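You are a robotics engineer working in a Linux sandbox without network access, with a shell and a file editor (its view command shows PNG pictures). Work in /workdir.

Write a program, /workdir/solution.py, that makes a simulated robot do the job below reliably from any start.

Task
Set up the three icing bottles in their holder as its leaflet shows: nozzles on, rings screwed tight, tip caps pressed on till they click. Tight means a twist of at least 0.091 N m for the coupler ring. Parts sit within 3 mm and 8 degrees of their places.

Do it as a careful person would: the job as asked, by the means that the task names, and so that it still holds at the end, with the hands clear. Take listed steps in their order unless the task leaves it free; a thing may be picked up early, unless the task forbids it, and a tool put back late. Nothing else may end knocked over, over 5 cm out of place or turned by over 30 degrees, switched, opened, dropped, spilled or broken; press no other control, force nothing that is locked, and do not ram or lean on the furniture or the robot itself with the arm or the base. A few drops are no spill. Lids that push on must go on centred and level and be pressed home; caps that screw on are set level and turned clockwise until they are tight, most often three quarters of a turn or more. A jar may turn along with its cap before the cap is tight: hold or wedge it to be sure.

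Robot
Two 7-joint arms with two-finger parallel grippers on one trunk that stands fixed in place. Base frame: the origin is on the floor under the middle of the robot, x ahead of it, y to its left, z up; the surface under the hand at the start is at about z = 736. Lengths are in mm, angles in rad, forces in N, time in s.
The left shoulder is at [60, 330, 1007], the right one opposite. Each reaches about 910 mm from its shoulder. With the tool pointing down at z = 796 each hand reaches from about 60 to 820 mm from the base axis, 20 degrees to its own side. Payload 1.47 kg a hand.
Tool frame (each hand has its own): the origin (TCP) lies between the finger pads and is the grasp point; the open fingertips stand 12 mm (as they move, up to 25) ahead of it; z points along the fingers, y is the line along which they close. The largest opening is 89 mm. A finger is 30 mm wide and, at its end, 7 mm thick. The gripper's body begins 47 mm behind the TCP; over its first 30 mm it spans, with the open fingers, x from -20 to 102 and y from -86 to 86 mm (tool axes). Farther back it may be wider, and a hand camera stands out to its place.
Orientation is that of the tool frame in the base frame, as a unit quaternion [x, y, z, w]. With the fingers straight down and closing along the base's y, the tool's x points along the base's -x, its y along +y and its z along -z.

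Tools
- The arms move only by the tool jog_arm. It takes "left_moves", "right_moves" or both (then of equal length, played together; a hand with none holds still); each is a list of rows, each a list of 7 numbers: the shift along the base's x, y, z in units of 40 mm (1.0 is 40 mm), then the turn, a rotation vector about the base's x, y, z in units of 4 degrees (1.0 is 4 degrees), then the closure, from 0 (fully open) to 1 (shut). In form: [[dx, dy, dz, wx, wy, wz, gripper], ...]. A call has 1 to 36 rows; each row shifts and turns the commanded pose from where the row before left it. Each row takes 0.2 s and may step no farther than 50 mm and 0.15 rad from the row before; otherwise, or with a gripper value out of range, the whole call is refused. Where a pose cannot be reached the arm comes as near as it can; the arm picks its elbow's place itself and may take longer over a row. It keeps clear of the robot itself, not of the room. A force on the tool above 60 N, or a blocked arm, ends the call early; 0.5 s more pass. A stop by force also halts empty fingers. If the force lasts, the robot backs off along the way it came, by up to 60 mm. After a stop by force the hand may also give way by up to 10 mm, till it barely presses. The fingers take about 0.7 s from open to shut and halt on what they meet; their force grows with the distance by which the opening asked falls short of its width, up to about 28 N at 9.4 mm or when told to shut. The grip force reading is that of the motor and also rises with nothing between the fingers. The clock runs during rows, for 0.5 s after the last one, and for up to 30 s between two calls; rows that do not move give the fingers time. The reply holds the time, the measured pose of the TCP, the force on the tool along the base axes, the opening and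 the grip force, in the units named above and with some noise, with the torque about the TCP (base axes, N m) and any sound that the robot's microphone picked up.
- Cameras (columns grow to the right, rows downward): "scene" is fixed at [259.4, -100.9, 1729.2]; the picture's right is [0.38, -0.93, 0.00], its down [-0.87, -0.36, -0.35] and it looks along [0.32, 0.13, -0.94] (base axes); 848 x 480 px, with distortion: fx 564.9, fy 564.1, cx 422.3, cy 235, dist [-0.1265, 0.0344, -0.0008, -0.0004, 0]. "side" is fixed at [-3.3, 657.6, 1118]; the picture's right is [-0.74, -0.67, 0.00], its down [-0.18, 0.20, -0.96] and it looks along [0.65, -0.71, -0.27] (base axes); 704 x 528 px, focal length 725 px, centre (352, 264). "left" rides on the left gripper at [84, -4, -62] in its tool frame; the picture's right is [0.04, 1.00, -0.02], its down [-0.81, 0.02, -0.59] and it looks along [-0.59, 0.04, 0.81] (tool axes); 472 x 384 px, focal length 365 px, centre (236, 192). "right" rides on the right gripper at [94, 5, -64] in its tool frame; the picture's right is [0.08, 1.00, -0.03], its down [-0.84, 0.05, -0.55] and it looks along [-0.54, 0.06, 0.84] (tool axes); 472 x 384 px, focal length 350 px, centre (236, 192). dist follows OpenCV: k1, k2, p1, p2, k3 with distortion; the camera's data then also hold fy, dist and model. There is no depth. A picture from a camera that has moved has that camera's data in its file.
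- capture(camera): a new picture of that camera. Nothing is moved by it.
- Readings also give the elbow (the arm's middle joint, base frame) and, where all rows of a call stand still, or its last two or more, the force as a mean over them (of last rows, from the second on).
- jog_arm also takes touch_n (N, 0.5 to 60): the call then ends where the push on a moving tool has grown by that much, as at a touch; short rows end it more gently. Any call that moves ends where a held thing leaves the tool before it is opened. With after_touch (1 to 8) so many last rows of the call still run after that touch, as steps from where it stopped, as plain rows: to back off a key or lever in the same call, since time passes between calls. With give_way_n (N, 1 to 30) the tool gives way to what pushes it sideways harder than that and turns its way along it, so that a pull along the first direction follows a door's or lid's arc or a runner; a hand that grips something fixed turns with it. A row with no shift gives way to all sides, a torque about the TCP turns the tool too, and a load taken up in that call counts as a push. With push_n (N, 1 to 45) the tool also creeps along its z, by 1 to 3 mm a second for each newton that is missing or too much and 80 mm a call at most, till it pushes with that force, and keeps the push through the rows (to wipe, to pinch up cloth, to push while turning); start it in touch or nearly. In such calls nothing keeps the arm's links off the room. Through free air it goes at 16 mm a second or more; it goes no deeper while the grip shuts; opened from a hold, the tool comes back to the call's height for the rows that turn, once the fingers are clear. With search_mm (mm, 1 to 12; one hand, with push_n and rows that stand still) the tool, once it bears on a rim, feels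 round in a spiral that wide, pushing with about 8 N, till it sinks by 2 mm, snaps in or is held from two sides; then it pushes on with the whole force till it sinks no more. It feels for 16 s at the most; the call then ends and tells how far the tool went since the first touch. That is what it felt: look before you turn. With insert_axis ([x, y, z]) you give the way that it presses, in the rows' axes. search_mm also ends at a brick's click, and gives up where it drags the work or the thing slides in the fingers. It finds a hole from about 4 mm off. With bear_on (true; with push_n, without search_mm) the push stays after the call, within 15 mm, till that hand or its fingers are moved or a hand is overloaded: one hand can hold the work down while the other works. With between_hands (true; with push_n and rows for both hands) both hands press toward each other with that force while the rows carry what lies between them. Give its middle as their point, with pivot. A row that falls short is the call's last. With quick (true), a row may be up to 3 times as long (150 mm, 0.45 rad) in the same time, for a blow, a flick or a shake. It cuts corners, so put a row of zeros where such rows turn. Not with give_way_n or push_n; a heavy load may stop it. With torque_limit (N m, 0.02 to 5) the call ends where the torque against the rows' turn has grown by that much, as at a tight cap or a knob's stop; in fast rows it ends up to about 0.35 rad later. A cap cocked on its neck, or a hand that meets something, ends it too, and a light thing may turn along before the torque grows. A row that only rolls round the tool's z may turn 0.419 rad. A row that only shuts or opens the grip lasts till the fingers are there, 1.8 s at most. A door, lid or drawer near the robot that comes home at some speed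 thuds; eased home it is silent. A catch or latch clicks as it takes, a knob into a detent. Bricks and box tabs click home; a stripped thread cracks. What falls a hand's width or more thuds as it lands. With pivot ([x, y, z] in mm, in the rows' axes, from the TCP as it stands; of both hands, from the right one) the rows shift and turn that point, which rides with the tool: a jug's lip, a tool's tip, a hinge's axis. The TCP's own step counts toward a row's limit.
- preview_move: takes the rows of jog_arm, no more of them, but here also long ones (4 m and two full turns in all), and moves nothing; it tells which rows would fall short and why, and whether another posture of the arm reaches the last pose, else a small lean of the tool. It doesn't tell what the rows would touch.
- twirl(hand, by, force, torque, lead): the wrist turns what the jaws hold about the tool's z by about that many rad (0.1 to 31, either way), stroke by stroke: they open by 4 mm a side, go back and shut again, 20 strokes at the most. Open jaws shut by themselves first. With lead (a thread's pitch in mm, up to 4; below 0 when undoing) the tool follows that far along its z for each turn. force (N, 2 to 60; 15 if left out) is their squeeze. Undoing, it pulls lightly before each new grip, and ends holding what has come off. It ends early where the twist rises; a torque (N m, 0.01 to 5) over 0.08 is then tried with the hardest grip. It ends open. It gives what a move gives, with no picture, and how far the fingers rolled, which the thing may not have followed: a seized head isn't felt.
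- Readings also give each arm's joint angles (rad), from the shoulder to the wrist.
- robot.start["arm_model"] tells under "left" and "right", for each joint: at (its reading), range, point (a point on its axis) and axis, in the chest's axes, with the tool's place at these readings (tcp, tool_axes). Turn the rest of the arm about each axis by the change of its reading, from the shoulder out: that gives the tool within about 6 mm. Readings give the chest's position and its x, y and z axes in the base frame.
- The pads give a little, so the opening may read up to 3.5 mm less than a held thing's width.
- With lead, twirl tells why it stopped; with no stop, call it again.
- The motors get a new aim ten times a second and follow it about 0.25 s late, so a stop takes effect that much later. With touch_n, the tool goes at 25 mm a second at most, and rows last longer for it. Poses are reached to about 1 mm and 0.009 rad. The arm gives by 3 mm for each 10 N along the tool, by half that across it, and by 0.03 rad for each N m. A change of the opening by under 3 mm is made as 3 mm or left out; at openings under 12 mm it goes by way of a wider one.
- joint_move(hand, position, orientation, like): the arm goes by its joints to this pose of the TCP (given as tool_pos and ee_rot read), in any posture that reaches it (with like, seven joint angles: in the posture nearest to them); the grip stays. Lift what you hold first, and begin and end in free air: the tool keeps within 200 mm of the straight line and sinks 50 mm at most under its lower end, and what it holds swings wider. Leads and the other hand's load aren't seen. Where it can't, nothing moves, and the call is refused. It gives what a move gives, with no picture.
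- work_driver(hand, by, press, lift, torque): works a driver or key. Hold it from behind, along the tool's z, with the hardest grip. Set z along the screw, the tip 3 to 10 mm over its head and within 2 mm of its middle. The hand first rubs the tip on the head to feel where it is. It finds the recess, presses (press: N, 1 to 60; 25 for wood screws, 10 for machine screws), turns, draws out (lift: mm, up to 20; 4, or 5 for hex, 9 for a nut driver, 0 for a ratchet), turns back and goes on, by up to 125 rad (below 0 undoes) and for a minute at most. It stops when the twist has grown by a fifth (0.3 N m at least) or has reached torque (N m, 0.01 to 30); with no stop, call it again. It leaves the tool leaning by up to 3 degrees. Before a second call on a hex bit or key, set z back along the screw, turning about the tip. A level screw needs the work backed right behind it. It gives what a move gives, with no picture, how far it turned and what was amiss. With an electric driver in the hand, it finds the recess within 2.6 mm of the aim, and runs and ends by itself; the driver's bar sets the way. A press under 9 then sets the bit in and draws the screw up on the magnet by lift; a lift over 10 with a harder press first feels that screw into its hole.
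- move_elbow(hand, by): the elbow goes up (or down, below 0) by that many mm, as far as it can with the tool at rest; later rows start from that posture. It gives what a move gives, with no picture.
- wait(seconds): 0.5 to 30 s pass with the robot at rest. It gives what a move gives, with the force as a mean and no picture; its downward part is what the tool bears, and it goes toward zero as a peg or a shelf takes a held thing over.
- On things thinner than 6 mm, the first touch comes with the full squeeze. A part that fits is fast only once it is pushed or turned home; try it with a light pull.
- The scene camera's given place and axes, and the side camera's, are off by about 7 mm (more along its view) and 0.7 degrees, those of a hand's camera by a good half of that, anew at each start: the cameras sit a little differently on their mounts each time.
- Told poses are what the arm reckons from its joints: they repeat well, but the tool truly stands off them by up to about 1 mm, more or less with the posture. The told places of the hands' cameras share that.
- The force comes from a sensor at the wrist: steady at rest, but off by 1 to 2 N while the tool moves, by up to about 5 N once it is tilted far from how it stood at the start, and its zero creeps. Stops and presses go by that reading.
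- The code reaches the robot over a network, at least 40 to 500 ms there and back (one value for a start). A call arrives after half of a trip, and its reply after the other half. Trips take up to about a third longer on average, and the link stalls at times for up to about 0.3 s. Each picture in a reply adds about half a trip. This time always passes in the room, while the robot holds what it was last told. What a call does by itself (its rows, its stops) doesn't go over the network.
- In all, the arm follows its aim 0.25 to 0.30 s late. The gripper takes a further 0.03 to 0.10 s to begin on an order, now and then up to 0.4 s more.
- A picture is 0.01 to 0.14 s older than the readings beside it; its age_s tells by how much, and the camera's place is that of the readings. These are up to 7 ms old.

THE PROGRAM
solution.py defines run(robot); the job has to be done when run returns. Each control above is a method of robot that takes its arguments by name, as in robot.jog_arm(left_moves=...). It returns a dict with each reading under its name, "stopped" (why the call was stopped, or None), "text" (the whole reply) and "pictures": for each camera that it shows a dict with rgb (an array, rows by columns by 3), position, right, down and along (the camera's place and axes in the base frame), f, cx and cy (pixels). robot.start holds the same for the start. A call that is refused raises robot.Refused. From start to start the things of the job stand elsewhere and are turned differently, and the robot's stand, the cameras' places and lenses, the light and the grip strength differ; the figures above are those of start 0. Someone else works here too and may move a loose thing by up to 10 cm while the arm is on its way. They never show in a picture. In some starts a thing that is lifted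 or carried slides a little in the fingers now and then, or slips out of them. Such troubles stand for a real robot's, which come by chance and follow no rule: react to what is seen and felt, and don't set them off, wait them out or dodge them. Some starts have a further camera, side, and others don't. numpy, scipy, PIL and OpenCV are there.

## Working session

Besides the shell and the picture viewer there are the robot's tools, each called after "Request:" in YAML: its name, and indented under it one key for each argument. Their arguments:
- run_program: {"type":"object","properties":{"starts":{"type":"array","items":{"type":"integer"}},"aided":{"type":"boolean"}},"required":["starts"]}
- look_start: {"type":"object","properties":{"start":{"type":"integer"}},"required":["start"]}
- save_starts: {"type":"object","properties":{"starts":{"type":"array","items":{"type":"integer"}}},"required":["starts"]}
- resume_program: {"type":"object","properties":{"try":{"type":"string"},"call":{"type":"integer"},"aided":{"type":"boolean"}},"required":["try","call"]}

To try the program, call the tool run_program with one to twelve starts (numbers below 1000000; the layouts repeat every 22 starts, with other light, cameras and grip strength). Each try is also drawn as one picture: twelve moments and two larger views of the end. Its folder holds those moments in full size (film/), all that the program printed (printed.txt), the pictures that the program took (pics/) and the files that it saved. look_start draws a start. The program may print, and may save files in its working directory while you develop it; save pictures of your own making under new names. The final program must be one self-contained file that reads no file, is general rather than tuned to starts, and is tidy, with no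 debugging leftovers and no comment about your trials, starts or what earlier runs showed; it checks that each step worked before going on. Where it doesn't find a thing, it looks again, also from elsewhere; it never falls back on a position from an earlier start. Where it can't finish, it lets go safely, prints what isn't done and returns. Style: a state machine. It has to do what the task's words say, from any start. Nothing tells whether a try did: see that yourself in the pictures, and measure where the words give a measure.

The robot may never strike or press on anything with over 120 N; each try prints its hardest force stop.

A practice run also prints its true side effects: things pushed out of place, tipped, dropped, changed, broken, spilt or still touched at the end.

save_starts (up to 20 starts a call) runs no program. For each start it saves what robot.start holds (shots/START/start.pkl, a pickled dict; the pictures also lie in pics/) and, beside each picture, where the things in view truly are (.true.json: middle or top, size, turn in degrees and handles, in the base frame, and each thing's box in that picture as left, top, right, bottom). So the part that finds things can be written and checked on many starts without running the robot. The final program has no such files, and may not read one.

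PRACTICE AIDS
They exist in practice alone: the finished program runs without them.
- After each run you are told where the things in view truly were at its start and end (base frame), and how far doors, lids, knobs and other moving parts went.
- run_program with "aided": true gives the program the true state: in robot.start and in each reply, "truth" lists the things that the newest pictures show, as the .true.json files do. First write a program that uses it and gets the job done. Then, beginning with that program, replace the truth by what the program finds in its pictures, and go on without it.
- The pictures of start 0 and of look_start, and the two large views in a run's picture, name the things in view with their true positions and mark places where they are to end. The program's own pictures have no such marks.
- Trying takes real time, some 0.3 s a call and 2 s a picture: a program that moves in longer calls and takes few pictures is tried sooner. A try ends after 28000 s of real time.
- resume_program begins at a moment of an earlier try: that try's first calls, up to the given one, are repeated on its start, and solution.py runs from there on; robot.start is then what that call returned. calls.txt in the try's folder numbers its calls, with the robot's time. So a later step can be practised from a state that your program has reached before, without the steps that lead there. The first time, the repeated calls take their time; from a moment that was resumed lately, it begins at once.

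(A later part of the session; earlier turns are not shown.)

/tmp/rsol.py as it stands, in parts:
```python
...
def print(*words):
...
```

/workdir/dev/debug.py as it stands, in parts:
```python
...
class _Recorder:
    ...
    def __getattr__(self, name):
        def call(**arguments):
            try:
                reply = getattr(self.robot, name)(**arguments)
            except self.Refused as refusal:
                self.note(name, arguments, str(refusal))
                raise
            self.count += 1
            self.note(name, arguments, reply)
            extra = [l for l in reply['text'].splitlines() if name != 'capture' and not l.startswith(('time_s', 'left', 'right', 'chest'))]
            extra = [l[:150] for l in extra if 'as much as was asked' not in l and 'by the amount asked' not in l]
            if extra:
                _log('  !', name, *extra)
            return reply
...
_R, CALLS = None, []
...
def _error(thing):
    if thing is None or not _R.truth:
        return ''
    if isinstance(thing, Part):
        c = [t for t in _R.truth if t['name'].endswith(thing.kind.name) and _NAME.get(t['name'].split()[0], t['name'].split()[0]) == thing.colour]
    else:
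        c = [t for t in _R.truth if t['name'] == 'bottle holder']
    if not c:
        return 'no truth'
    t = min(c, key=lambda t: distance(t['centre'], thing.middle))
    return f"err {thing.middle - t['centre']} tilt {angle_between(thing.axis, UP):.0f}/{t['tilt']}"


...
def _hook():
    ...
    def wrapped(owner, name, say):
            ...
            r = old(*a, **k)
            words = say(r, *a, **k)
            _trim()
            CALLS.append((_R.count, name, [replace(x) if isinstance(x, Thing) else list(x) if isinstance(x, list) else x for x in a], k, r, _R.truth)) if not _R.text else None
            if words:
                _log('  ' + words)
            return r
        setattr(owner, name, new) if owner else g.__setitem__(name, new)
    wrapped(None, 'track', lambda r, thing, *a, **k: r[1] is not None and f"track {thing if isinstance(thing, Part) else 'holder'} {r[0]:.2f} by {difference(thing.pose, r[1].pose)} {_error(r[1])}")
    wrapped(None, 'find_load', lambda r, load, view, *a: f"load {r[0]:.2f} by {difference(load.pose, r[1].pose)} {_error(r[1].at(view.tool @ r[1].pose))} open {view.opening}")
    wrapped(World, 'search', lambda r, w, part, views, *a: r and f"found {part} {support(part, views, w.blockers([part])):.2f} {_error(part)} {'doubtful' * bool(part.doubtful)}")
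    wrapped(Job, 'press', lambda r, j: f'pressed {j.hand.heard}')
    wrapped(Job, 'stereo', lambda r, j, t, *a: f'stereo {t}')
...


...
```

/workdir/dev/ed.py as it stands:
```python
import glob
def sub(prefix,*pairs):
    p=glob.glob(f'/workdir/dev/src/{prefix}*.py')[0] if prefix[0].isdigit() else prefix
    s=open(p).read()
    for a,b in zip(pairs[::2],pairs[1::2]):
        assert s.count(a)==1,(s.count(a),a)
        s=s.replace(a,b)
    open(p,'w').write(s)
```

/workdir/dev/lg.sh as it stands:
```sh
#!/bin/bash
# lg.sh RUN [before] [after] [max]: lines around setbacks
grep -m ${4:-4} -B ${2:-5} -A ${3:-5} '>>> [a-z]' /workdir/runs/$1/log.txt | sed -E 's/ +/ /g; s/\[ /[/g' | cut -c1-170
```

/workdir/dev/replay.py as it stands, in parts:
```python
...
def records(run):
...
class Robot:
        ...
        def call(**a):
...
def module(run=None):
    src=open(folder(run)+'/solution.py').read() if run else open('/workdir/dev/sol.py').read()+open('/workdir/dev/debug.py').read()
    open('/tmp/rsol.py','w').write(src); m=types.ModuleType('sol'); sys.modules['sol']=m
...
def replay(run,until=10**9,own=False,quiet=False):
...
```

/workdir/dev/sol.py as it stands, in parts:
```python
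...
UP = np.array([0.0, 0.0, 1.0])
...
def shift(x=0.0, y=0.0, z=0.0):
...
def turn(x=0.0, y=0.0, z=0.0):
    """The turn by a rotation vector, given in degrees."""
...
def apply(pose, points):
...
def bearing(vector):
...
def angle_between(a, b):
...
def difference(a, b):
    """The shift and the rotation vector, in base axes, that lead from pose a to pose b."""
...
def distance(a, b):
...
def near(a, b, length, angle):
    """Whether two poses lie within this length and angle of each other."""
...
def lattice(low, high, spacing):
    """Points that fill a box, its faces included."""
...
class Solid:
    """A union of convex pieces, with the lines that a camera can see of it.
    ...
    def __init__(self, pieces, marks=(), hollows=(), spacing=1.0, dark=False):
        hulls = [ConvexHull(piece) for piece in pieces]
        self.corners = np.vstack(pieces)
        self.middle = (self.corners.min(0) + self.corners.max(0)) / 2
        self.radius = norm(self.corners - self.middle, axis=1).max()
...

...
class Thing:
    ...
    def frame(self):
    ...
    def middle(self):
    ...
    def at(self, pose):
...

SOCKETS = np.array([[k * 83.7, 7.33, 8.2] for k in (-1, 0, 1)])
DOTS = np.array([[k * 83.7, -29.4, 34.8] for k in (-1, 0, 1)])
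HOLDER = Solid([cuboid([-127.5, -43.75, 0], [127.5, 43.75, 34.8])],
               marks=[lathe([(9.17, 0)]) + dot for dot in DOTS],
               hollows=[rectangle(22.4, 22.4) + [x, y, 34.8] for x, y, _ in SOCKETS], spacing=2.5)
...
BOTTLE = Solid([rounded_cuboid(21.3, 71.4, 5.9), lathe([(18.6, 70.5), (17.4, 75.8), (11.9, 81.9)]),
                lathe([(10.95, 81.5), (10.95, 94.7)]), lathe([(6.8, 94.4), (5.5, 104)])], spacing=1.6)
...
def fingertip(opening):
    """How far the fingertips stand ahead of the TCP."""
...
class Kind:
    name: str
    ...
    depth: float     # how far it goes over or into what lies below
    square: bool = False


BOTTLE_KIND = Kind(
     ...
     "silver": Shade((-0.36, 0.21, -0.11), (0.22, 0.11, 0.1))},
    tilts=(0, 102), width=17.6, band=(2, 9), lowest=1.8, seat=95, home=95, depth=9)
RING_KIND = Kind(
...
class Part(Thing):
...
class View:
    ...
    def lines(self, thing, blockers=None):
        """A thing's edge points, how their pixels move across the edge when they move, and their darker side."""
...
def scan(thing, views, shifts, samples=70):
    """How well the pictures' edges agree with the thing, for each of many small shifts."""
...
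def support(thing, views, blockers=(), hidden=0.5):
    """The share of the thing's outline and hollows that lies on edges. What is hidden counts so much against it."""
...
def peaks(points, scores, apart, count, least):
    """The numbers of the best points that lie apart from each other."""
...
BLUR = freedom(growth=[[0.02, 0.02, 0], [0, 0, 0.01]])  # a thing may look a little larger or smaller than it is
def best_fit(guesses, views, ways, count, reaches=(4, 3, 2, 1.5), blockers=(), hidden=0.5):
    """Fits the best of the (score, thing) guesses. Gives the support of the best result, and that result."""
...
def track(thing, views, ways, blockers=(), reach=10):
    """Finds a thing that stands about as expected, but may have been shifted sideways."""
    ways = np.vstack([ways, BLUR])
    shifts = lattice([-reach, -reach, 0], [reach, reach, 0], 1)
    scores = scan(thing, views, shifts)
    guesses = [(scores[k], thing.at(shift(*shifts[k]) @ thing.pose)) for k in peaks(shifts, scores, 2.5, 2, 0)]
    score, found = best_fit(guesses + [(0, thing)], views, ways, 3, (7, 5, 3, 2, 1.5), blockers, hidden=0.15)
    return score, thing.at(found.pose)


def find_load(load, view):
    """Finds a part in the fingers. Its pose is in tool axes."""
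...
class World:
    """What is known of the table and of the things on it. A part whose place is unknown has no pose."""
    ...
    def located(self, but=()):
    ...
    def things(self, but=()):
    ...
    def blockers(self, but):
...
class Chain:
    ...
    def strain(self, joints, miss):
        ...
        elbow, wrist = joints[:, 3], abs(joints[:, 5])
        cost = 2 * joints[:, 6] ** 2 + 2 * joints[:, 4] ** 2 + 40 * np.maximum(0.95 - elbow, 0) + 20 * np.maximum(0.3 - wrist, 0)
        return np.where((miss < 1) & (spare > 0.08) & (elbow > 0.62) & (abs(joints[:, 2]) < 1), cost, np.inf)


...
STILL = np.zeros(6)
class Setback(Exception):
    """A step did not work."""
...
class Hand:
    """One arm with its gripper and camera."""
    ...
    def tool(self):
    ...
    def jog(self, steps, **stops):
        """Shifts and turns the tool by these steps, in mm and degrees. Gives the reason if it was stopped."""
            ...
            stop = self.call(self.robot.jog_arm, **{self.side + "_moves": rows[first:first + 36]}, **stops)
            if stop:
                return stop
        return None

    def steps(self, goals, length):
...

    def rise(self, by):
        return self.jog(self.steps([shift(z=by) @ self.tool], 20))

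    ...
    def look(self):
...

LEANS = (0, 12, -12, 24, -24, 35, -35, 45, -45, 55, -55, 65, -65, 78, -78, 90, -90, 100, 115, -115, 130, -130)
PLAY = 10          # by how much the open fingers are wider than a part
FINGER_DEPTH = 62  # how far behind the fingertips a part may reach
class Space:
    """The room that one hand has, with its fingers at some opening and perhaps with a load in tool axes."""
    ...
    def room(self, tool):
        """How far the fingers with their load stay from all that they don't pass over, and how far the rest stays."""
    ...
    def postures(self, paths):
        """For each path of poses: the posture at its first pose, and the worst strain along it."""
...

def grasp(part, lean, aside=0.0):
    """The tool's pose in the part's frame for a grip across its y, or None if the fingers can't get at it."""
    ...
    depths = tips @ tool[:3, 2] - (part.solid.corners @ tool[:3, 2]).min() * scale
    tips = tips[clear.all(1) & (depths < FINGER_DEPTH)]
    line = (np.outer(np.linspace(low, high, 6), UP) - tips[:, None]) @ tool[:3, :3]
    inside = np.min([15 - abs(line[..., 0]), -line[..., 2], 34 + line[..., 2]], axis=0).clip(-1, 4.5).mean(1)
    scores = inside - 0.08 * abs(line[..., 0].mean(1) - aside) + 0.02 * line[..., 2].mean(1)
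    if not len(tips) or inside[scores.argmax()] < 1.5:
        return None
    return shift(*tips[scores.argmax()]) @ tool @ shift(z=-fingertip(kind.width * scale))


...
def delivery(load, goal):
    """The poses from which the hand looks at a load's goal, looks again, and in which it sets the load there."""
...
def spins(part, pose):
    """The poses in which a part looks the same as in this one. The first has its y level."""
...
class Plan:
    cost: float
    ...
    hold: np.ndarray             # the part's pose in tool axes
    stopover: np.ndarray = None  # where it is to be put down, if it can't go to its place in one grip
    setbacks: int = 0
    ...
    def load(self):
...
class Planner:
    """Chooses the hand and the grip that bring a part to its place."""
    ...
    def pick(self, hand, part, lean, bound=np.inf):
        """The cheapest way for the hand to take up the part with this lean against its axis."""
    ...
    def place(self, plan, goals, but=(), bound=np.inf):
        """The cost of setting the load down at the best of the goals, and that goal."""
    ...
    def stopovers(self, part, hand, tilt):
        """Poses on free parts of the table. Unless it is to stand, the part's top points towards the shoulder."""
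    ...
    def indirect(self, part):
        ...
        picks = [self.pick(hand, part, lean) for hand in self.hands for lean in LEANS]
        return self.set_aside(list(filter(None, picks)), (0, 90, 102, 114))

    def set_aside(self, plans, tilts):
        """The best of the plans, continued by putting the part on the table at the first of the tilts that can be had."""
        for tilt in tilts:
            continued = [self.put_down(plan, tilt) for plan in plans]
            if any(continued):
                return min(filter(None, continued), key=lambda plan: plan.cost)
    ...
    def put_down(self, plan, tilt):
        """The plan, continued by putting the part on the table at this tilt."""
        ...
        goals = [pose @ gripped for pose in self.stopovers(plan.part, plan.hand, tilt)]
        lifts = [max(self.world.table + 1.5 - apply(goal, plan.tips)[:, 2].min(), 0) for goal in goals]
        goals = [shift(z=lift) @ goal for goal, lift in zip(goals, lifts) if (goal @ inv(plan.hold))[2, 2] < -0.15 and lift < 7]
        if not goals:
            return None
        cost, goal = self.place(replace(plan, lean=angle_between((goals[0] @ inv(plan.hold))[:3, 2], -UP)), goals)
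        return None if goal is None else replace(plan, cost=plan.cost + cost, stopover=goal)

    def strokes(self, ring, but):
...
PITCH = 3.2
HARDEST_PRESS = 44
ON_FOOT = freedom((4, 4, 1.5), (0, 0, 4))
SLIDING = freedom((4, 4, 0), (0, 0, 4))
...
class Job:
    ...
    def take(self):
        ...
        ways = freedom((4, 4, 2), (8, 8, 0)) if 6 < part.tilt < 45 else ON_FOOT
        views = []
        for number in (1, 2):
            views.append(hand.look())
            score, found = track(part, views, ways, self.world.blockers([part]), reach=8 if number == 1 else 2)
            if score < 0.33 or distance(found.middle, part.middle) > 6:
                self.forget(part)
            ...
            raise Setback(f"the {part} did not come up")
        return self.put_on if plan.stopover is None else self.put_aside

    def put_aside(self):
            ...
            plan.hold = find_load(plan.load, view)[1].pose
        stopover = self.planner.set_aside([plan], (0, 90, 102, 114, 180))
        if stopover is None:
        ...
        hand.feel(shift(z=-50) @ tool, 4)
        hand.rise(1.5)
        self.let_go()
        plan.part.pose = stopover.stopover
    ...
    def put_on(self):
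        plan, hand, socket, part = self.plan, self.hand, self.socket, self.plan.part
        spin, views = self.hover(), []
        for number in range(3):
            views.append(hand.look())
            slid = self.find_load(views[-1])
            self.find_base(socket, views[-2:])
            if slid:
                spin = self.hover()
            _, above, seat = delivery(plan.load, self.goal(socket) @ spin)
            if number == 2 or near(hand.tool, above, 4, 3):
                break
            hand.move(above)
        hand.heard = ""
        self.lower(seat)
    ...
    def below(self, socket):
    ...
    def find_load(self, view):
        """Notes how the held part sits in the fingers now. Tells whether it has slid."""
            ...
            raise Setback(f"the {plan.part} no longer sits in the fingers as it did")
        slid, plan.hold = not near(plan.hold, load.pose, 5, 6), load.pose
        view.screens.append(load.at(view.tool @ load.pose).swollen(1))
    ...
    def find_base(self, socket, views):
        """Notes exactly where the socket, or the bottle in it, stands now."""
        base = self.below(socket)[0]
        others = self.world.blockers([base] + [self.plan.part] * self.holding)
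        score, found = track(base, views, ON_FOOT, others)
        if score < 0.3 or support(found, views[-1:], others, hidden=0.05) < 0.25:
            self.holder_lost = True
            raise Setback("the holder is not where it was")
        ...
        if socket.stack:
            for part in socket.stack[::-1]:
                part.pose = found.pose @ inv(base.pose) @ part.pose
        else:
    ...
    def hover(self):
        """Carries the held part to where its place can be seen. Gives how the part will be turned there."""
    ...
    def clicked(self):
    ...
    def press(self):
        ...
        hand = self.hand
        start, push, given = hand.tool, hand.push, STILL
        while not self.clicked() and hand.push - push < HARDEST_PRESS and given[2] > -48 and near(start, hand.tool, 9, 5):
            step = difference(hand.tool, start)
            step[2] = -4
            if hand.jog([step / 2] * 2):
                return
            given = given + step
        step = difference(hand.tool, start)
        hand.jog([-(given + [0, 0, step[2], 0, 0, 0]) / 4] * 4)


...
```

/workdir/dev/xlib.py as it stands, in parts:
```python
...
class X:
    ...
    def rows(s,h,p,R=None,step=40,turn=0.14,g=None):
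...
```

```bash
cd /workdir/dev && cat > rows.py <<'E'
"""rows.py RUN first last: the calls of a try, with pose and force."""
from replay import *; from common import *
R=[r for r in records(sys.argv[1]) if not isinstance(r[2],str)]
np.set_printoptions(precision=1)
for lo,hi in zip(sys.argv[2::2],sys.argv[3::2]):
  for k in range(int(lo),int(hi)+1):
    n,a,r=R[k]
    if n=='capture': continue
    s=a.get('hand') or ('left' if 'left_moves' in a else 'right'); mv=np.array(a.get(s+'_moves',[[0]*7]))
    print(k,n[:5],mv.sum(0)[:6]*[40,40,40,4,4,4],r[s+'_tool_pos'],'F',r[s+'_contact_force'],'M',r[s+'_moment'],'o',r[s+'_opening'],'e',r[s+'_joint angles'][3],(r['stopped'] or '')[28:60],'heard' in r['text'] or '')
E
python3 rows.py 013_start2 444 452 480 489 520 530 567 577| sed -E 's/ +/ /g; s/, /,/g'; python3 - <<'E'
from replay import *
R=[r for r in records('013_start11') if not isinstance(r[2],str)]
for k in range(768,773):
    n,a,r=R[k]
    if n!='capture': print(k,n,np.round(a.get('like',[]),2),np.round(a.get('position',[])),r['right_tool_pos'],r['right_joint angles'])
E
```

```text
444 jog_a [ -3.8 2.1 -30.3 -0. 0.2 -0.1] [620.5,-21.4,871.4] F [-3.0,-1.9,1.4] M [0.11,-0.01,0.49] o 20.1 e 1.267 ): the force on the tool changed 
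445 jog_a [ 0. 0. -4. 0. 0. 0.] [620.3,-21.8,871.1] F [-4.3,-1.5,6.8] M [0.07,-0.01,0.47] o 20.1 e 1.269 
446 jog_a [ 0.2 0.4 -4. -0. 0.1 -0.1] [621.0,-21.1,871.1] F [-5.6,-1.5,13.0] M [-0.03,-0.01,0.45] o 20.1 e 1.258 
447 jog_a [-0.5 -0.3 -4. -0. 0.4 0. ] [621.0,-20.6,870.4] F [-6.6,-1.1,17.6] M [-0.1,-0.04,0.4] o 20.1 e 1.251 
448 jog_a [-0.5 -0.8 -4. -0.1 0.2 0.2] [620.1,-20.8,870.0] F [-7.5,-0.8,22.9] M [-0.16,-0.1,0.38] o 20.1 e 1.255 
449 jog_a [ 0.4 -0.6 -4. 0.2 0.6 0.2] [620.8,-20.7,869.7] F [-8.9,-1.1,28.8] M [-0.26,-0.18,0.39] o 20.1 e 1.25 
450 jog_a [-0.3 -0.7 -4. 0.3 0.2 0.1] [620.9,-20.9,869.4] F [-10.4,-0.9,33.8] M [-0.32,-0.25,0.37] o 20.1 e 1.258 
451 jog_a [-0.4 -0.5 -4. 0.1 0.3 -0.2] [620.9,-20.5,869.0] F [-13.7,-1.4,39.5] M [-0.46,-0.28,0.34] o 20.1 e 1.246 True
452 jog_a [ 1.1 2.5 25.6 -0.5 -1.9 -0.2] [620.1,-21.2,869.8] F [-4.1,-1.1,3.3] M [0.12,0.02,0.44] o 20.1 e 1.262 
480 jog_a [ 1. -0.1 -33.3 0.2 -0.4 -0.6] [765.8,65.0,890.8] F [0.7,-0.6,-0.4] M [0.1,0.01,0.09] o 20.7 e 1.115 d): the force on the tool change 
481 jog_a [ 0. 0. -4. 0. 0. 0.] [766.1,65.3,890.7] F [-0.2,-1.1,3.3] M [0.11,0.03,0.1] o 20.7 e 1.117 
482 jog_a [-0.3 -0.3 -4. -0.2 0.2 -0. ] [766.1,65.4,890.5] F [-0.1,-1.1,5.8] M [0.12,0.03,0.09] o 20.7 e 1.114 
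483 jog_a [-0.3 -0.4 -4. -0. 0.1 0. ] [766.2,66.0,890.2] F [-1.0,-1.4,9.2] M [0.08,0.06,0.09] o 20.7 e 1.114 
484 jog_a [-0.4 -1. -4. -0.1 0.4 -0. ] [766.5,65.8,890.1] F [-1.6,-1.2,12.4] M [0.11,0.06,0.1] o 20.7 e 1.114 
485 jog_a [-0.7 -0.8 -4. -0.3 0.3 -0.1] [766.3,65.1,890.0] F [-1.4,-0.8,15.6] M [0.15,0.06,0.11] o 20.7 e 1.119 
486 jog_a [-0.5 -0.1 -4. -0.3 0.3 -0.1] [766.4,65.5,889.9] F [-0.9,-1.3,17.6] M [0.15,0.02,0.1] o 20.7 e 1.108 
487 jog_a [-0.6 -0.5 -4. -0. 0.1 0.4] [766.6,65.3,889.8] F [-1.2,-0.3,20.7] M [0.15,0.01,0.09] o 20.7 e 1.11 
488 jog_a [-0.8 -0.3 -4. -0.2 0.2 -0.3] [766.7,65.4,889.6] F [-1.1,-1.2,23.9] M [0.11,0.03,0.09] o 20.7 e 1.11 
489 jog_a [-0.9 -0.4 -4. -0.3 0.3 0.3] [767.0,65.7,890.6] F [-1.4,-1.1,2.8] M [0.2,-0.04,0.1] o 20.7 e 1.112 ): the arm was blocked; the comm 
520 jog_a [ 11.1 -11.6 -60.7 0.1 -0. 0.2] [770.7,63.3,905.7] F [0.6,0.5,1.8] M [-0.03,0.15,-0.05] o 0.0 e 1.292 ): the force on the tool changed 
521 jog_a [ 0. 0. -4. 0. 0. 0.] [771.1,63.2,905.3] F [0.0,0.6,5.2] M [-0.02,0.17,-0.05] o 0.0 e 1.293 
522 jog_a [-0.4 0.1 -4. 0.1 0.2 -0.1] [771.0,63.2,905.0] F [-0.5,0.7,8.7] M [-0.02,0.16,-0.04] o 0.0 e 1.3 
523 jog_a [-0.3 0.1 -4. 0.2 0.4 -0. ] [771.7,62.6,904.6] F [-0.5,0.7,12.5] M [0.06,0.19,-0.03] o 0.0 e 1.283 
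524 jog_a [-1. 0.7 -4. -0.2 0.1 -0.2] [771.1,63.3,904.6] F [-0.4,0.4,15.1] M [0.0,0.16,-0.04] o 0.0 e 1.288 
525 jog_a [-0.4 0. -4. 0.1 0. 0.3] [771.4,63.0,904.4] F [-1.3,0.7,18.3] M [0.0,0.2,-0.05] o 0.0 e 1.292 
526 jog_a [-0.7 0.3 -4. 0.2 0.3 0.2] [771.6,62.8,904.2] F [-1.2,1.0,21.7] M [-0.01,0.19,-0.04] o 0.0 e 1.293 
527 jog_a [-0.9 0.5 -4. 0. 0.5 -0.4] [771.7,63.0,903.9] F [-1.5,0.2,25.3] M [0.0,0.22,-0.04] o 0.0 e 1.288 
528 jog_a [-1. 0.3 -4. 0.3 0.3 -0.1] [771.8,62.9,903.6] F [-1.0,0.3,28.3] M [0.0,0.21,-0.04] o 0.0 e 1.285 
529 jog_a [-1.1 0.4 -4. 0.1 0.2 0.1] [771.7,61.9,902.6] F [-0.2,-0.5,30.9] M [-0.03,0.18,-0.04] o 0.0 e 1.281 
530 jog_a [-1. 1.4 -4. -0. 0.2 0.2] [771.3,62.8,903.4] F [-0.2,0.4,4.0] M [-0.02,0.11,-0.03] o 0.0 e 1.299 : the arm was blocked; the comma True
567 jog_a [ 8.3 3.5 -62.7 0.1 -0.5 0.1] [706.9,18.7,905.7] F [0.2,-0.1,-0.1] M [0.02,0.03,0.02] o 0.0 e 1.105 d): the force on the tool change 
568 jog_a [ 0. 0. -4. 0. 0. 0.] [707.4,18.9,905.5] F [-0.2,-0.5,3.1] M [0.01,0.08,0.03] o 0.0 e 1.107 
569 jog_a [-0.5 -0.2 -4. -0.1 0.2 0. ] [707.2,18.7,905.2] F [0.3,-0.2,7.2] M [-0.04,0.08,0.02] o 0.0 e 1.121 
570 jog_a [-0.3 0. -4. -0.3 0.5 -0. ] [707.4,19.0,904.8] F [-0.1,-0.8,10.8] M [-0.02,0.11,0.03] o 0.0 e 1.103 
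571 jog_a [-0.5 -0.3 -4. -0.3 0.2 -0. ] [707.6,19.0,904.6] F [0.3,-0.4,13.0] M [-0.04,0.15,0.03] o 0.0 e 1.091 
572 jog_a [-0.7 -0.3 -4. 0.1 0. 0. ] [707.7,19.1,904.4] F [0.0,-0.9,17.3] M [-0.09,0.19,0.03] o 0.0 e 1.098 
573 jog_a [-0.8 -0.4 -4. -0. 0.1 0. ] [707.5,19.0,904.3] F [0.4,-0.6,20.7] M [-0.11,0.18,0.03] o 0.0 e 1.112 
574 jog_a [-0.6 -0.3 -4. -0.2 0.4 0. ] [707.9,19.2,904.1] F [-0.7,-0.8,24.6] M [-0.1,0.25,0.03] o 0.0 e 1.105 
575 jog_a [-1. -0.5 -4. -0.2 0.3 -0. ] [707.8,19.0,903.9] F [0.2,-0.6,27.7] M [-0.12,0.2,0.03] o 0.0 e 1.093 
576 jog_a [-0.9 -0.3 -4. 0. 0. 0. ] [707.7,19.2,903.8] F [0.1,-0.8,30.5] M [-0.14,0.25,0.03] o 0.0 e 1.098 
577 jog_a [-0.8 -0.5 -4. -0. 0.1 0. ] [707.8,19.0,904.4] F [-0.4,-0.1,1.8] M [-0.01,0.06,0.03] o 0.0 e 1.101 ): the arm was blocked; the comm True
768 jog_arm [] [] [639.4, -278.9, 807.4] [0.187, 0.55, -0.045, 1.78, -0.251, 0.805, 1.691]
769 jog_arm [] [] [639.4, -279.1, 893.9] [0.192, 0.426, -0.04, 1.705, -0.223, 1.002, 1.642]
770 joint_move [ 0.57  0.89  0.    0.86  0.    1.19 -0.  ] [680.  67. 942.] [680.2, 68.0, 942.0] [0.553, 0.894, 0.04, 0.85, -0.038, 1.192, 0.014]
771 jog_arm [] [] [680.3, 67.6, 942.2] [0.553, 0.892, 0.04, 0.85, -0.038, 1.192, 0.014]
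```

```bash
cd /workdir && sed -n '479,483p' runs/013_start2/calls.txt | cut -c1-150; cd dev; python3 - <<'E'
from replay import *
for run in ('013_start8','013_start11','013_start26','010_start3'):
    R=[r for r in records(run) if not isinstance(r[2],str)]
    for k,(n,a,r) in enumerate(R):
        if 'heard' in r['text']:
            s='left' if 'left_moves' in a else 'right'; print(run,k,[l for l in r['text'].splitlines() if 'heard' in l],R[k-1][2].get(s+'_contact_force'),r[s+'_contact_force'])
E
cat > /workdir/solution.py <<'E'
import numpy as np
def run(robot):
    s='right'
    def go(name,rows,**k):
        try:
            r=robot.jog_arm(**{s+'_moves':rows},**k)
        except robot.Refused as e:
            print(name,'REFUSED',e); return
        print(name,r['time_s'],r[s+'_tool_pos'],r[s+'_contact_force'],r[s+'_moment'],[l for l in r['text'].splitlines() if not l.startswith(('time_s','left','right','chest'))])
    Z=[0,0,0,0,0,0,1]
    print(robot.start['time_s'],robot.start[s+'_tool_pos'],robot.start[s+'_contact_force'])
    go('p10',[Z]*5,push_n=10,insert_axis=[0,0,-1])
    go('still',[Z]*2)
    go('p20',[Z]*5,push_n=20,insert_axis=[0,0,-1])
    go('still',[Z]*2)
    go('p26 slanted',[Z]*5,push_n=26,insert_axis=[-.13,-.11,-1])
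    go('still',[Z]*2)
    go('p45 slanted',[Z]*8,push_n=45,insert_axis=[-.13,-.11,-1])
    go('still',[Z]*2)
    go('p45 slanted',[Z]*8,push_n=45,insert_axis=[-.13,-.11,-1])
    go('open',[[0,0,0,0,0,0,.65]]*2)
E
```

```text
479 1028.6 s capture
480 1032.2 s jog_arm
481 1033.7 s jog_arm
482 1035.2 s jog_arm
483 1036.7 s jog_arm
013_start8 343 ['heard: snap'] [-0.9, -1.5, 20.8] [-2.0, -1.9, 26.0]
013_start8 369 ['heard: snap'] [-1.9, -1.6, 25.1] [-3.5, -2.1, 30.7]
013_start8 396 ['heard: snap'] [-1.5, -1.6, 28.9] [-1.3, -2.4, 31.9]
013_start11 755 ['heard: snap'] [-1.6, 0.3, 28.2] [-1.7, 1.0, 31.0]
013_start11 817 ['heard: snap'] [-0.1, -0.4, 19.1] [-0.4, -0.2, 17.7]
013_start26 453 ['heard: snap'] [-1.6, -1.0, 11.7] [-1.3, -0.7, 15.5]
013_start26 478 ['heard: snap'] [-1.9, -1.0, 13.1] [-3.0, -1.5, 16.3]
013_start26 501 ['heard: snap'] [-1.5, -0.5, 9.9] [-1.9, -1.2, 13.3]
010_start3 331 ['heard: snap'] [-2.6, -2.1, 14.3] [-3.4, -2.2, 22.5]
010_start3 352 ['heard: snap'] [-1.1, -0.6, 1.4] [-2.4, -2.5, 18.4]
010_start3 373 ['heard: snap'] [-1.5, -0.9, 11.5] [-1.9, -1.2, 19.1]
```

Request:
resume_program:
  try: "013_start2"
  call: 480

```text
start 2: the program ran to its end; ended at 1050 s after 10 calls; force stops 0; side effects: the hand isn't clear of icing blue cap; picture: runs/014_start2/film.png
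truly, at the start (base frame, mm): bottle holder middle [693.0, 21.0, 750.0], turned -142.0 degrees; blue icing bottle middle [720.0, 366.0, 794.0], turned -16.0 degrees; star nozzle middle [595.0, -342.0, 749.0], turned 33.0 degrees; green icing bottle middle [542.0, 370.0, 786.0], turned -20.0 degrees; writing nozzle middle [763.0, -215.0, 757.0], turned 27.0 degrees; pink icing bottle middle [752.0, 216.0, 794.0], turned 144.0 degrees; leaf nozzle middle [684.0, -154.0, 757.0], turned -11.0 degrees; coupler ring middle [732.0, -282.0, 748.0], turned 45.0 degrees; blue tip cap middle [597.0, -195.0, 750.0], turned 47.0 degrees; coupler ring middle [676.0, -223.0, 748.0], turned -85.0 degrees; green tip cap middle [728.0, -174.0, 750.0], turned -26.0 degrees; coupler ring middle [650.0, -292.0, 748.0], turned -152.0 degrees; pink tip cap middle [752.0, -378.0, 742.0], turned -111.0 degrees; nozzle board middle [653.0, -235.0, 736.0], turned -115.0 degrees; tea towel middle [465.0, -527.0, 752.0], its own corners [[599.0, -535.0, 733.0], [537.0, -475.0, 733.0], [328.0, -559.0, 733.0], [430.0, -537.0, 760.0]], 21% lying open; bottle board middle [722.0, 293.0, 736.0], turned -96.0 degrees
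truly, at the end (base frame, mm): bottle holder middle [695.0, 22.0, 750.0], turned -144.0 degrees; blue icing bottle middle [768.0, 66.0, 794.0], turned -54.0 degrees; star nozzle middle [769.0, 66.0, 855.0], turned 66.0 degrees; green icing bottle middle [699.0, 16.0, 794.0], turned 33.0 degrees; writing nozzle middle [699.0, 15.0, 855.0], turned 64.0 degrees; pink icing bottle middle [630.0, -35.0, 794.0], turned 126.0 degrees; leaf nozzle middle [631.0, -34.0, 855.0], turned 8.0 degrees; coupler ring middle [699.0, 16.0, 834.0], turned -127.0 degrees; blue tip cap middle [769.0, 66.0, 867.0], turned 59.0 degrees; coupler ring middle [630.0, -35.0, 834.0], turned 104.0 degrees; green tip cap middle [728.0, -174.0, 750.0], turned -26.0 degrees; coupler ring middle [768.0, 66.0, 834.0], turned 36.0 degrees; pink tip cap middle [421.0, -240.0, 743.0], turned 106.0 degrees; bottle leaflet middle [956.0, -6.0, 865.0], turned -96.0 degrees; bottle board middle [722.0, 293.0, 736.0], turned -96.0 degrees; nozzle board middle [653.0, -235.0, 736.0], turned -115.0 degrees
1029.3 [765.8, 65.0, 890.3] [0.6, -0.7, -0.4]
p10 1031.3 [767.2, 66.0, 890.3] [-1.3, -1.7, 9.3] [0.07, 0.12, 0.1] []
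still 1032.9 [767.3, 66.1, 890.2] [-1.2, -1.6, 9.3] [0.08, 0.11, 0.11] []
p20 1035.0 [768.4, 66.7, 889.7] [-2.7, -2.4, 18.2] [0.06, 0.16, 0.1] []
still 1036.4 [768.5, 66.8, 889.7] [-2.4, -2.2, 18.1] [0.06, 0.16, 0.1] []
p26 slanted 1038.6 [768.3, 66.6, 889.2] [-3.3, -2.5, 25.7] [0.04, 0.12, 0.1] []
still 1040.0 [768.2, 66.6, 889.2] [-3.5, -2.6, 25.7] [0.05, 0.12, 0.11] []
p45 slanted 1043.2 [769.0, 67.2, 888.1] [-0.7, -1.6, 0.4] [0.12, 0.1, 0.15] ['heard: snap', 'stops so far: 1', 'stopped in row 8 (right hand): the arm was blocked; the commanded pose is now the measured one']
still 1044.6 [769.4, 67.3, 888.2] [0.0, -0.9, 0.9] [0.15, 0.07, 0.14] ['stops so far: 1']
p45 slanted 1047.7 [769.2, 67.2, 887.7] [-1.4, -1.7, 1.6] [0.09, 0.13, 0.14] ['stops so far: 2', 'stopped in row 8 (right hand): the arm was blocked; the commanded pose is now the measured one']
open 1049.3 [770.3, 67.0, 885.6] [1.3, -0.9, -1.6] [0.17, 0.0, 0.15] ['stops so far: 2']
```

```bash
cd /workdir/dev
cat > t9.py <<'E'
from replay import *; from common import *
m=replay('013_start2',360,own=True,quiet=True); J=m._JOB; W=J.world; f=m.frames['put_aside']; p=J.plan
print('planned tilt',m.angle_between(p.stopover[:3,2],m.UP),'now',m.angle_between(f['stopover'].stopover[:3,2],m.UP),f['stopover'].cost,p.cost,p.tips)
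print(J.hands[0].chain.low,J.hands[0].chain.high)
for tilt in(90,102,114):
    g=m.turn(z=-m.bearing(p.hold[1,:3])+90); G=[x@g for x in J.planner.stopovers(p.part,p.hand,tilt)]
    print(tilt,[round((x@m.inv(p.hold))[2,2],2) for x in G[:2]],[round(m.apply(x,p.tips)[:,2].min()-W.table,1) for x in G[:2]])
    S=m.Space(p.hand,W,p.opening,but=[p.part]); P=[m.delivery(p.load,x) for x in G if (x@m.inv(p.hold))[2,2]<-.15]; q,c=S.postures(P); print(c[:7],[S.room(x[-1]) for x in P[:2]],P[3][-1][:3,2:].T,q[3])
E
python3 t9.py
```

```text
end of record
planned tilt 101.99999999997564 now 101.99999999997564 32.318864049195376 23.977163674097973 [[  0.4   0.2  15.1]
 [-18.6  -2.5  -8. ]]
[-3.1 -2.  -3.1 -0.1 -3.1 -1.7 -3.1] [3.1 2.1 3.1 3.2 3.1 3.1 3.1]
90 [np.float64(-0.77), np.float64(0.77)] [np.float64(-8.3), np.float64(10.0)]
[0.9 0.4 0.1 0.  0.1 0.4 0.9] [(np.float64(51.30027815823857), np.float64(-6.925063321111011)), (np.float64(57.281456327018645), np.float64(-6.815766328971833))] [[  -0.6   -0.2   -0.8]
 [ 467.7 -176.4  753.1]] [ 0.4  0.8  0.   1.4 -0.   1.7 -0. ]
102 [np.float64(-0.88), np.float64(0.62)] [np.float64(-3.6), np.float64(9.6)]
[1.  0.4 0.1 0.  0.1 0.4 1. ] [(np.float64(60.137217963711706), np.float64(17.69894367023882)), (np.float64(69.4427407664693), np.float64(7.539571403303981))] [[  -0.4   -0.2   -0.9]
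 [ 465.4 -177.3  758. ]] [ 0.4  0.5  0.   1.7 -0.   1.4 -0. ]
114 [np.float64(-0.96), np.float64(0.44)] [np.float64(1.5), np.float64(8.8)]
[1.2 0.5 0.1 0.  0.1 0.5 1.2] [(np.float64(65.67034854403119), np.float64(37.72532729546276)), (np.float64(77.11016045780303), np.float64(35.08645632987306))] [[  -0.3   -0.1   -1. ]
 [ 462.4 -178.4  762. ]] [ 0.4  0.3  0.   2.  -0.   1.1 -0. ]
```

```bash
cd /workdir/dev && python3 - <<'E'
import ed
ed.sub('20','''        self.corners = np.vstack(pieces)
''','''        self.pieces, self.corners = pieces, np.vstack(pieces)
''','''SOCKETS = np.array(''','''def joined(things):
    """The things as one, in the first one's frame."""
    if len(things) == 1:
        return things[0]
    pieces = [apply(inv(things[0].frame) @ thing.frame, piece) for thing in things for piece in thing.solid.pieces]
    return Thing(Solid(pieces, spacing=1.4), things[0].pose, things[0].size)


SOCKETS = np.array(''')
ed.sub('25','''    square: bool = False
''','''    square: bool = False
    flange: float = 0.0  # half the length over which a flange at its foot is wider than the grip
''','band=(2, 9), lowest=1.8, seat=95, home=95, depth=9)','band=(4, 10), lowest=-4, seat=95, home=95, depth=9, flange=7)')
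ed.sub('40','''    ways = np.vstack([ways, BLUR])
    shifts = lattice([-reach, -reach, 0], [reach, reach, 0], 1)
    scores = scan(thing, views, shifts)
    guesses = [(scores[k], thing.at(shift(*shifts[k]) @ thing.pose)) for k in peaks(shifts, scores, 2.5, 2, 0)]
    score, found = best_fit(guesses + [(0, thing)], views, ways, 3, (7, 5, 3, 2, 1.5), blockers, hidden=0.15)
    return score, thing.at(found.pose)
''','''    shifts, reaches = lattice([-reach, -reach, 0], [reach, reach, 0], 1), (7, 5, 3, 2, 1.5)
    scores = scan(thing, views, shifts)
    guesses = [(scores[k], thing.at(shift(*shifts[k]) @ thing.pose)) for k in peaks(shifts, scores, 2.5, 2, 0)]
    stayed = best_fit([(0, thing)], views, np.vstack([0.3 * ways, BLUR]), 1, reaches, blockers, hidden=0.15)
    shifted = best_fit(guesses, views, np.vstack([ways, BLUR]), 2, reaches, blockers, hidden=0.15)
    found = shifted[1] if shifted[0] > 1.15 * stayed[0] else stayed[1]
    return support(found, views, blockers, hidden=0.02), thing.at(found.pose)
''')
ed.sub('50','40 * np.maximum(0.95 - elbow, 0) + 20','160 * np.maximum(1.05 - elbow, 0) ** 2 + 20')
ed.sub('55','''        if stop:
            raise Setback(stop)

    def feel(''','''        if stop or not near(self.tool, goal, 12, 6):
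            raise Setback(stop or f"the {self.side} hand fell short of its goal")

    def feel(''','''    def rise(self, by):''','''    def bear_down(self, force, aside):
        """Pushes straight down with this force while it aims this much farther aside. Gives the reason if it was stopped."""
        return self.jog([np.append(aside, [0, 0, 0]) * share for share in 0.3 * 0.7 ** np.arange(9)],
                        push_n=float(force), insert_axis=[0, 0, -1])

    def rise(self, by):''')
ed.sub('60','100, 115, -115, 130, -130)','100, 115, -115, -122, 130, -130)',
'''    tips = tips[clear.all(1) & (depths < FINGER_DEPTH)]
    line = (np.outer(np.linspace(low, high, 6), UP) - tips[:, None]) @ tool[:3, :3]
    inside = np.min([15 - abs(line[..., 0]), -line[..., 2], 34 + line[..., 2]], axis=0).clip(-1, 4.5).mean(1)
''','''    tips = tips[clear.all(1) & (depths < FINGER_DEPTH)]
    if kind.flange:
        flange = lattice([-kind.flange, 0, 1.1], [kind.flange, 0, 1.1], 2)
        tips = tips[within_pad((flange - tips[:, None]) @ tool[:3, :3]).max(1) < -2.2]
    line = (np.outer(np.linspace(low, high, 6), UP) - tips[:, None]) @ tool[:3, :3]
    inside = within_pad(line).clip(-1, 4.5).mean(1)
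''','''def grasp(part''','''def within_pad(points):
    """How far within a finger's pad the points lie. They are given in tool axes, from the fingertip."""
    return np.min([15 - abs(points[..., 0]), -points[..., 2], 34 + points[..., 2]], axis=0)


def grasp(part''','''        return self.set_aside(list(filter(None, picks)), (0, 90, 102, 114))

    def set_aside(self, plans, tilts):
        """The best of the plans, continued by putting the part on the table at the first of the tilts that can be had."""
        for tilt in tilts:
            continued = [self.put_down(plan, tilt) for plan in plans]
''','''        return self.set_aside(list(filter(None, picks)), [STANDING, LYING])

    def set_aside(self, plans, attitudes):
        """The best of the plans, continued by putting the part on the table in the first of the attitudes that can be had."""
        for tilts in attitudes:
            continued = [self.put_down(plan, tilt) for plan in plans for tilt in tilts]
''','''        lifts = [max(self.world.table + 1.5 - apply(goal, plan.tips)[:, 2].min(), 0) for goal in goals]
        goals = [shift(z=lift) @ goal for goal, lift in zip(goals, lifts) if (goal @ inv(plan.hold))[2, 2] < -0.15 and lift < 7]
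        if not goals:
            return None
        cost, goal = self.place(replace(plan, lean=angle_between((goals[0] @ inv(plan.hold))[:3, 2], -UP)), goals)
        return None if goal is None else replace(plan, cost=plan.cost + cost, stopover=goal)
''','''        goals = [goal for goal in goals if (goal @ inv(plan.hold))[2, 2] < -0.15]
        drop = max([0] + [self.world.table - apply(goal, plan.tips)[:, 2].min() for goal in goals])
        if not goals or drop > 7:
            return None
        lean = angle_between((goals[0] @ inv(plan.hold))[:3, 2], -UP)
        cost, goal = self.place(replace(plan, lean=lean), [shift(z=drop) @ goal for goal in goals])
        return None if goal is None else replace(plan, cost=plan.cost + cost + 5 * drop + 0.6 * (tilt % 90), stopover=goal)
''','''PLAY = 10 ''','''STANDING, LYING, INVERTED = (0,), (90, 100, 112), (180,)  # the tilts at which a part may be put down
PLAY = 10 ''')
ed.sub('70','''        views = []
        for number in (1, 2):
            views.append(hand.look())
            score, found = track(part, views, ways, self.world.blockers([part]), reach=8 if number == 1 else 2)
''','''        for number in (1, 2):
            score, found = track(part, [hand.look()], ways, self.world.blockers([part]), reach=8 if number == 1 else 2)
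''','self.planner.set_aside([plan], (0, 90, 102, 114, 180))','self.planner.set_aside([plan], [STANDING, LYING, INVERTED])',
'''        hand.rise(1.5)
''','','''        spin, views = self.hover(), []
        for number in range(3):
            views.append(hand.look())
            slid = self.find_load(views[-1])
            self.find_base(socket, views[-2:])
''','''        spin = self.hover()
        for number in range(3):
            view = hand.look()
            slid = self.find_load(view)
            self.find_base(socket, [view])
''','not near(plan.hold, load.pose, 5, 6), load.pose','not near(plan.hold, load.pose, 5, 4), load.pose',
'''        base = self.below(socket)[0]
        others = self.world.blockers([base] + [self.plan.part] * self.holding)
        score, found = track(base, views, ON_FOOT, others)
        if score < 0.3 or support(found, views[-1:], others, hidden=0.05) < 0.25:
''','''        base = replace(joined(self.below(socket)))
        others = self.world.blockers(self.below(socket) + [self.plan.part] * self.holding)
        if all(len(view.lines(base, view.screens + others)[0]) < 30 for view in views):
            return
        score, found = track(base, views, ON_FOOT, others)
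        if score < 0.33:
''','''            for part in socket.stack[::-1]:
''','''            for part in socket.stack:
''','''        start, push, given = hand.tool, hand.push, STILL
        while not self.clicked() and hand.push - push < HARDEST_PRESS and given[2] > -48 and near(start, hand.tool, 9, 5):
            step = difference(hand.tool, start)
            step[2] = -4
            if hand.jog([step / 2] * 2):
                return
            given = given + step
        step = difference(hand.tool, start)
        hand.jog([-(given + [0, 0, step[2], 0, 0, 0]) / 4] * 4)
''','''        start, light = hand.tool, max(hand.push + 2, 1)
        aim = give = np.zeros(3)  # how far aside the hand aims, against the way that the arm gives for each newton
        for force in PRESSES:
            stopped, aim = hand.bear_down(force, -give * force - aim), -give * force
            drift = difference(start, hand.tool)[:3] * [1, 1, 0]
            if stopped:
                aim = drift
            else:
                give = (drift - aim) / force
            if self.clicked() or not near(start, hand.tool, 9, 5):
                break
        if not stopped:
            hand.bear_down(light, -aim)
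''','HARDEST_PRESS = 44\n','PRESSES = (12, 20, 28, 36, 45, 45)\n')
ed.sub('debug.py',"""'as much as was asked' not in l and""","""'as much as was asked' not in l and 'stops so far' not in l and""",
"""    else:
        c = [t for t in _R.truth if t['name'] == 'bottle holder']""","""    elif thing.solid is not HOLDER:
        thing = replace(thing, solid=BOTTLE)
        c = [t for t in _R.truth if t['name'].endswith('icing bottle')]
    else:
        c = [t for t in _R.truth if t['name'] == 'bottle holder']""","if isinstance(thing, Part) else 'holder'}","if isinstance(thing, Part) else 'base'}",
"""    wrapped(Job, 'press', lambda r, j: f'pressed {j.hand.heard}')""","""    wrapped(Hand, 'bear_down', lambda r, h, f, a: f"press {f:.0f} {a} {h.tool[:3, 3]} F {h.reading[h.side + '_contact_force']}")""")
E
python3 build.py debug; cat > t9.py <<'E'
from replay import *; from common import *
import sol
m=replay('013_start11',301,own=True,quiet=True); J=m._JOB; m.CALLS.clear()
def conv(J,m):
    W=sol.World(sol.Thing(sol.HOLDER,J.world.holder.pose,J.world.holder.size),sol.Thing(sol.LEAFLET,J.world.leaflet.pose))
    W.chart,W.clutter,W.open_ground,W.boards=J.world.chart,J.world.clutter,J.world.open_ground,J.world.boards
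    K={k.name:k for k in sol.STACK}; W.parts=[sol.Part(K[p.kind.name].solids[p.colour],p.pose,p.size,K[p.kind.name],p.colour) for p in J.world.parts]
    r=Robot('013_start11'); return W,[sol.Hand(r,s) for s in('left','right')]
W,H=conv(J,m); P=sol.Planner(H,W); part=W.parts[J.world.parts.index(J.plan.part)]; but=[W.parts[J.world.parts.index(p)] for p in J.socket.stack]
for lean in sol.LEANS:
    for h in H:
        p=P.pick(h,part,lean)
        if p: print(lean,h.side,round(p.cost),p.tips[:,::2].ravel(),P.place(p,sol.spins(part,J.goal(J.socket)),but)[0])
print([(str(p),p.middle.round()) for p in W.located() if sol.distance(p.middle,part.middle)<130],part.axis)
E
python3 t9.py; grep -A14 'TAKE black' ../runs/013_start11/log.txt | head -16 | sed -E 's/ +/ /g' | cut -c1-120
```

```text
end of record
100 right 0 [ 4.7  5.5 -0.5 35.1] 62.95961095900704
[('blue cap', array([ 630., -226.,  749.])), ('pink cap', array([ 638., -273.,  742.])), ('gold nozzle', array([ 709., -238.,  740.]))] [ 1.   0.2 -0.2]
[440 #271] TAKE black nozzle right lean 0 cost 1 socket 2 stopover
[452 #277] track black nozzle 0.80 by [ 0. 0.1 -0.4 0. -0. 0.3] err [-0.9 -0.3 -0.7] tilt 0/0
[457 #279] track black nozzle 0.75 by [-0.2 -0. -0.1 0. -0. 0.2] err [-1.1 -0.3 -0.8] tilt 0/0
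[461 #282] PUT_ASIDE
[461 #283] load 0.63 by [-0.2 0.1 -0. 0.1 -0.3 -0. ] err [-0.7 -0.2 -0.6] tilt 1/0 open 15.8
[471 #287] touch 4 left [ -0.1 0.2 -49.2] F [-0.4 0. 0.1]
[475 #291] SEARCH
[484 #299] stereo [ 392. -204. 748.2]
[484 #299] found black nozzle 0.81 err [-0.5 0.4 -0.2] tilt 0/0 
[484 #299] TAKE gold nozzle right lean 100 cost 55 socket 0 stopover
[492 #303] track gold nozzle 0.69 by [-0.7 0.5 -0.5 -0. -0. -2.4] err [-1.1 -0. -0.2] tilt 102/102
[496 #305] track gold nozzle 0.66 by [-0.5 -0.3 -1.2 -0. 0. 0.2] err [-1.6 -0.3 -1.4] tilt 102/102
[499 #307] >>> take: the fingers closed to 19 mm, which is not the width of the gold nozzle
[499 #307] RECOVER
[503 #310] SEARCH
--
```

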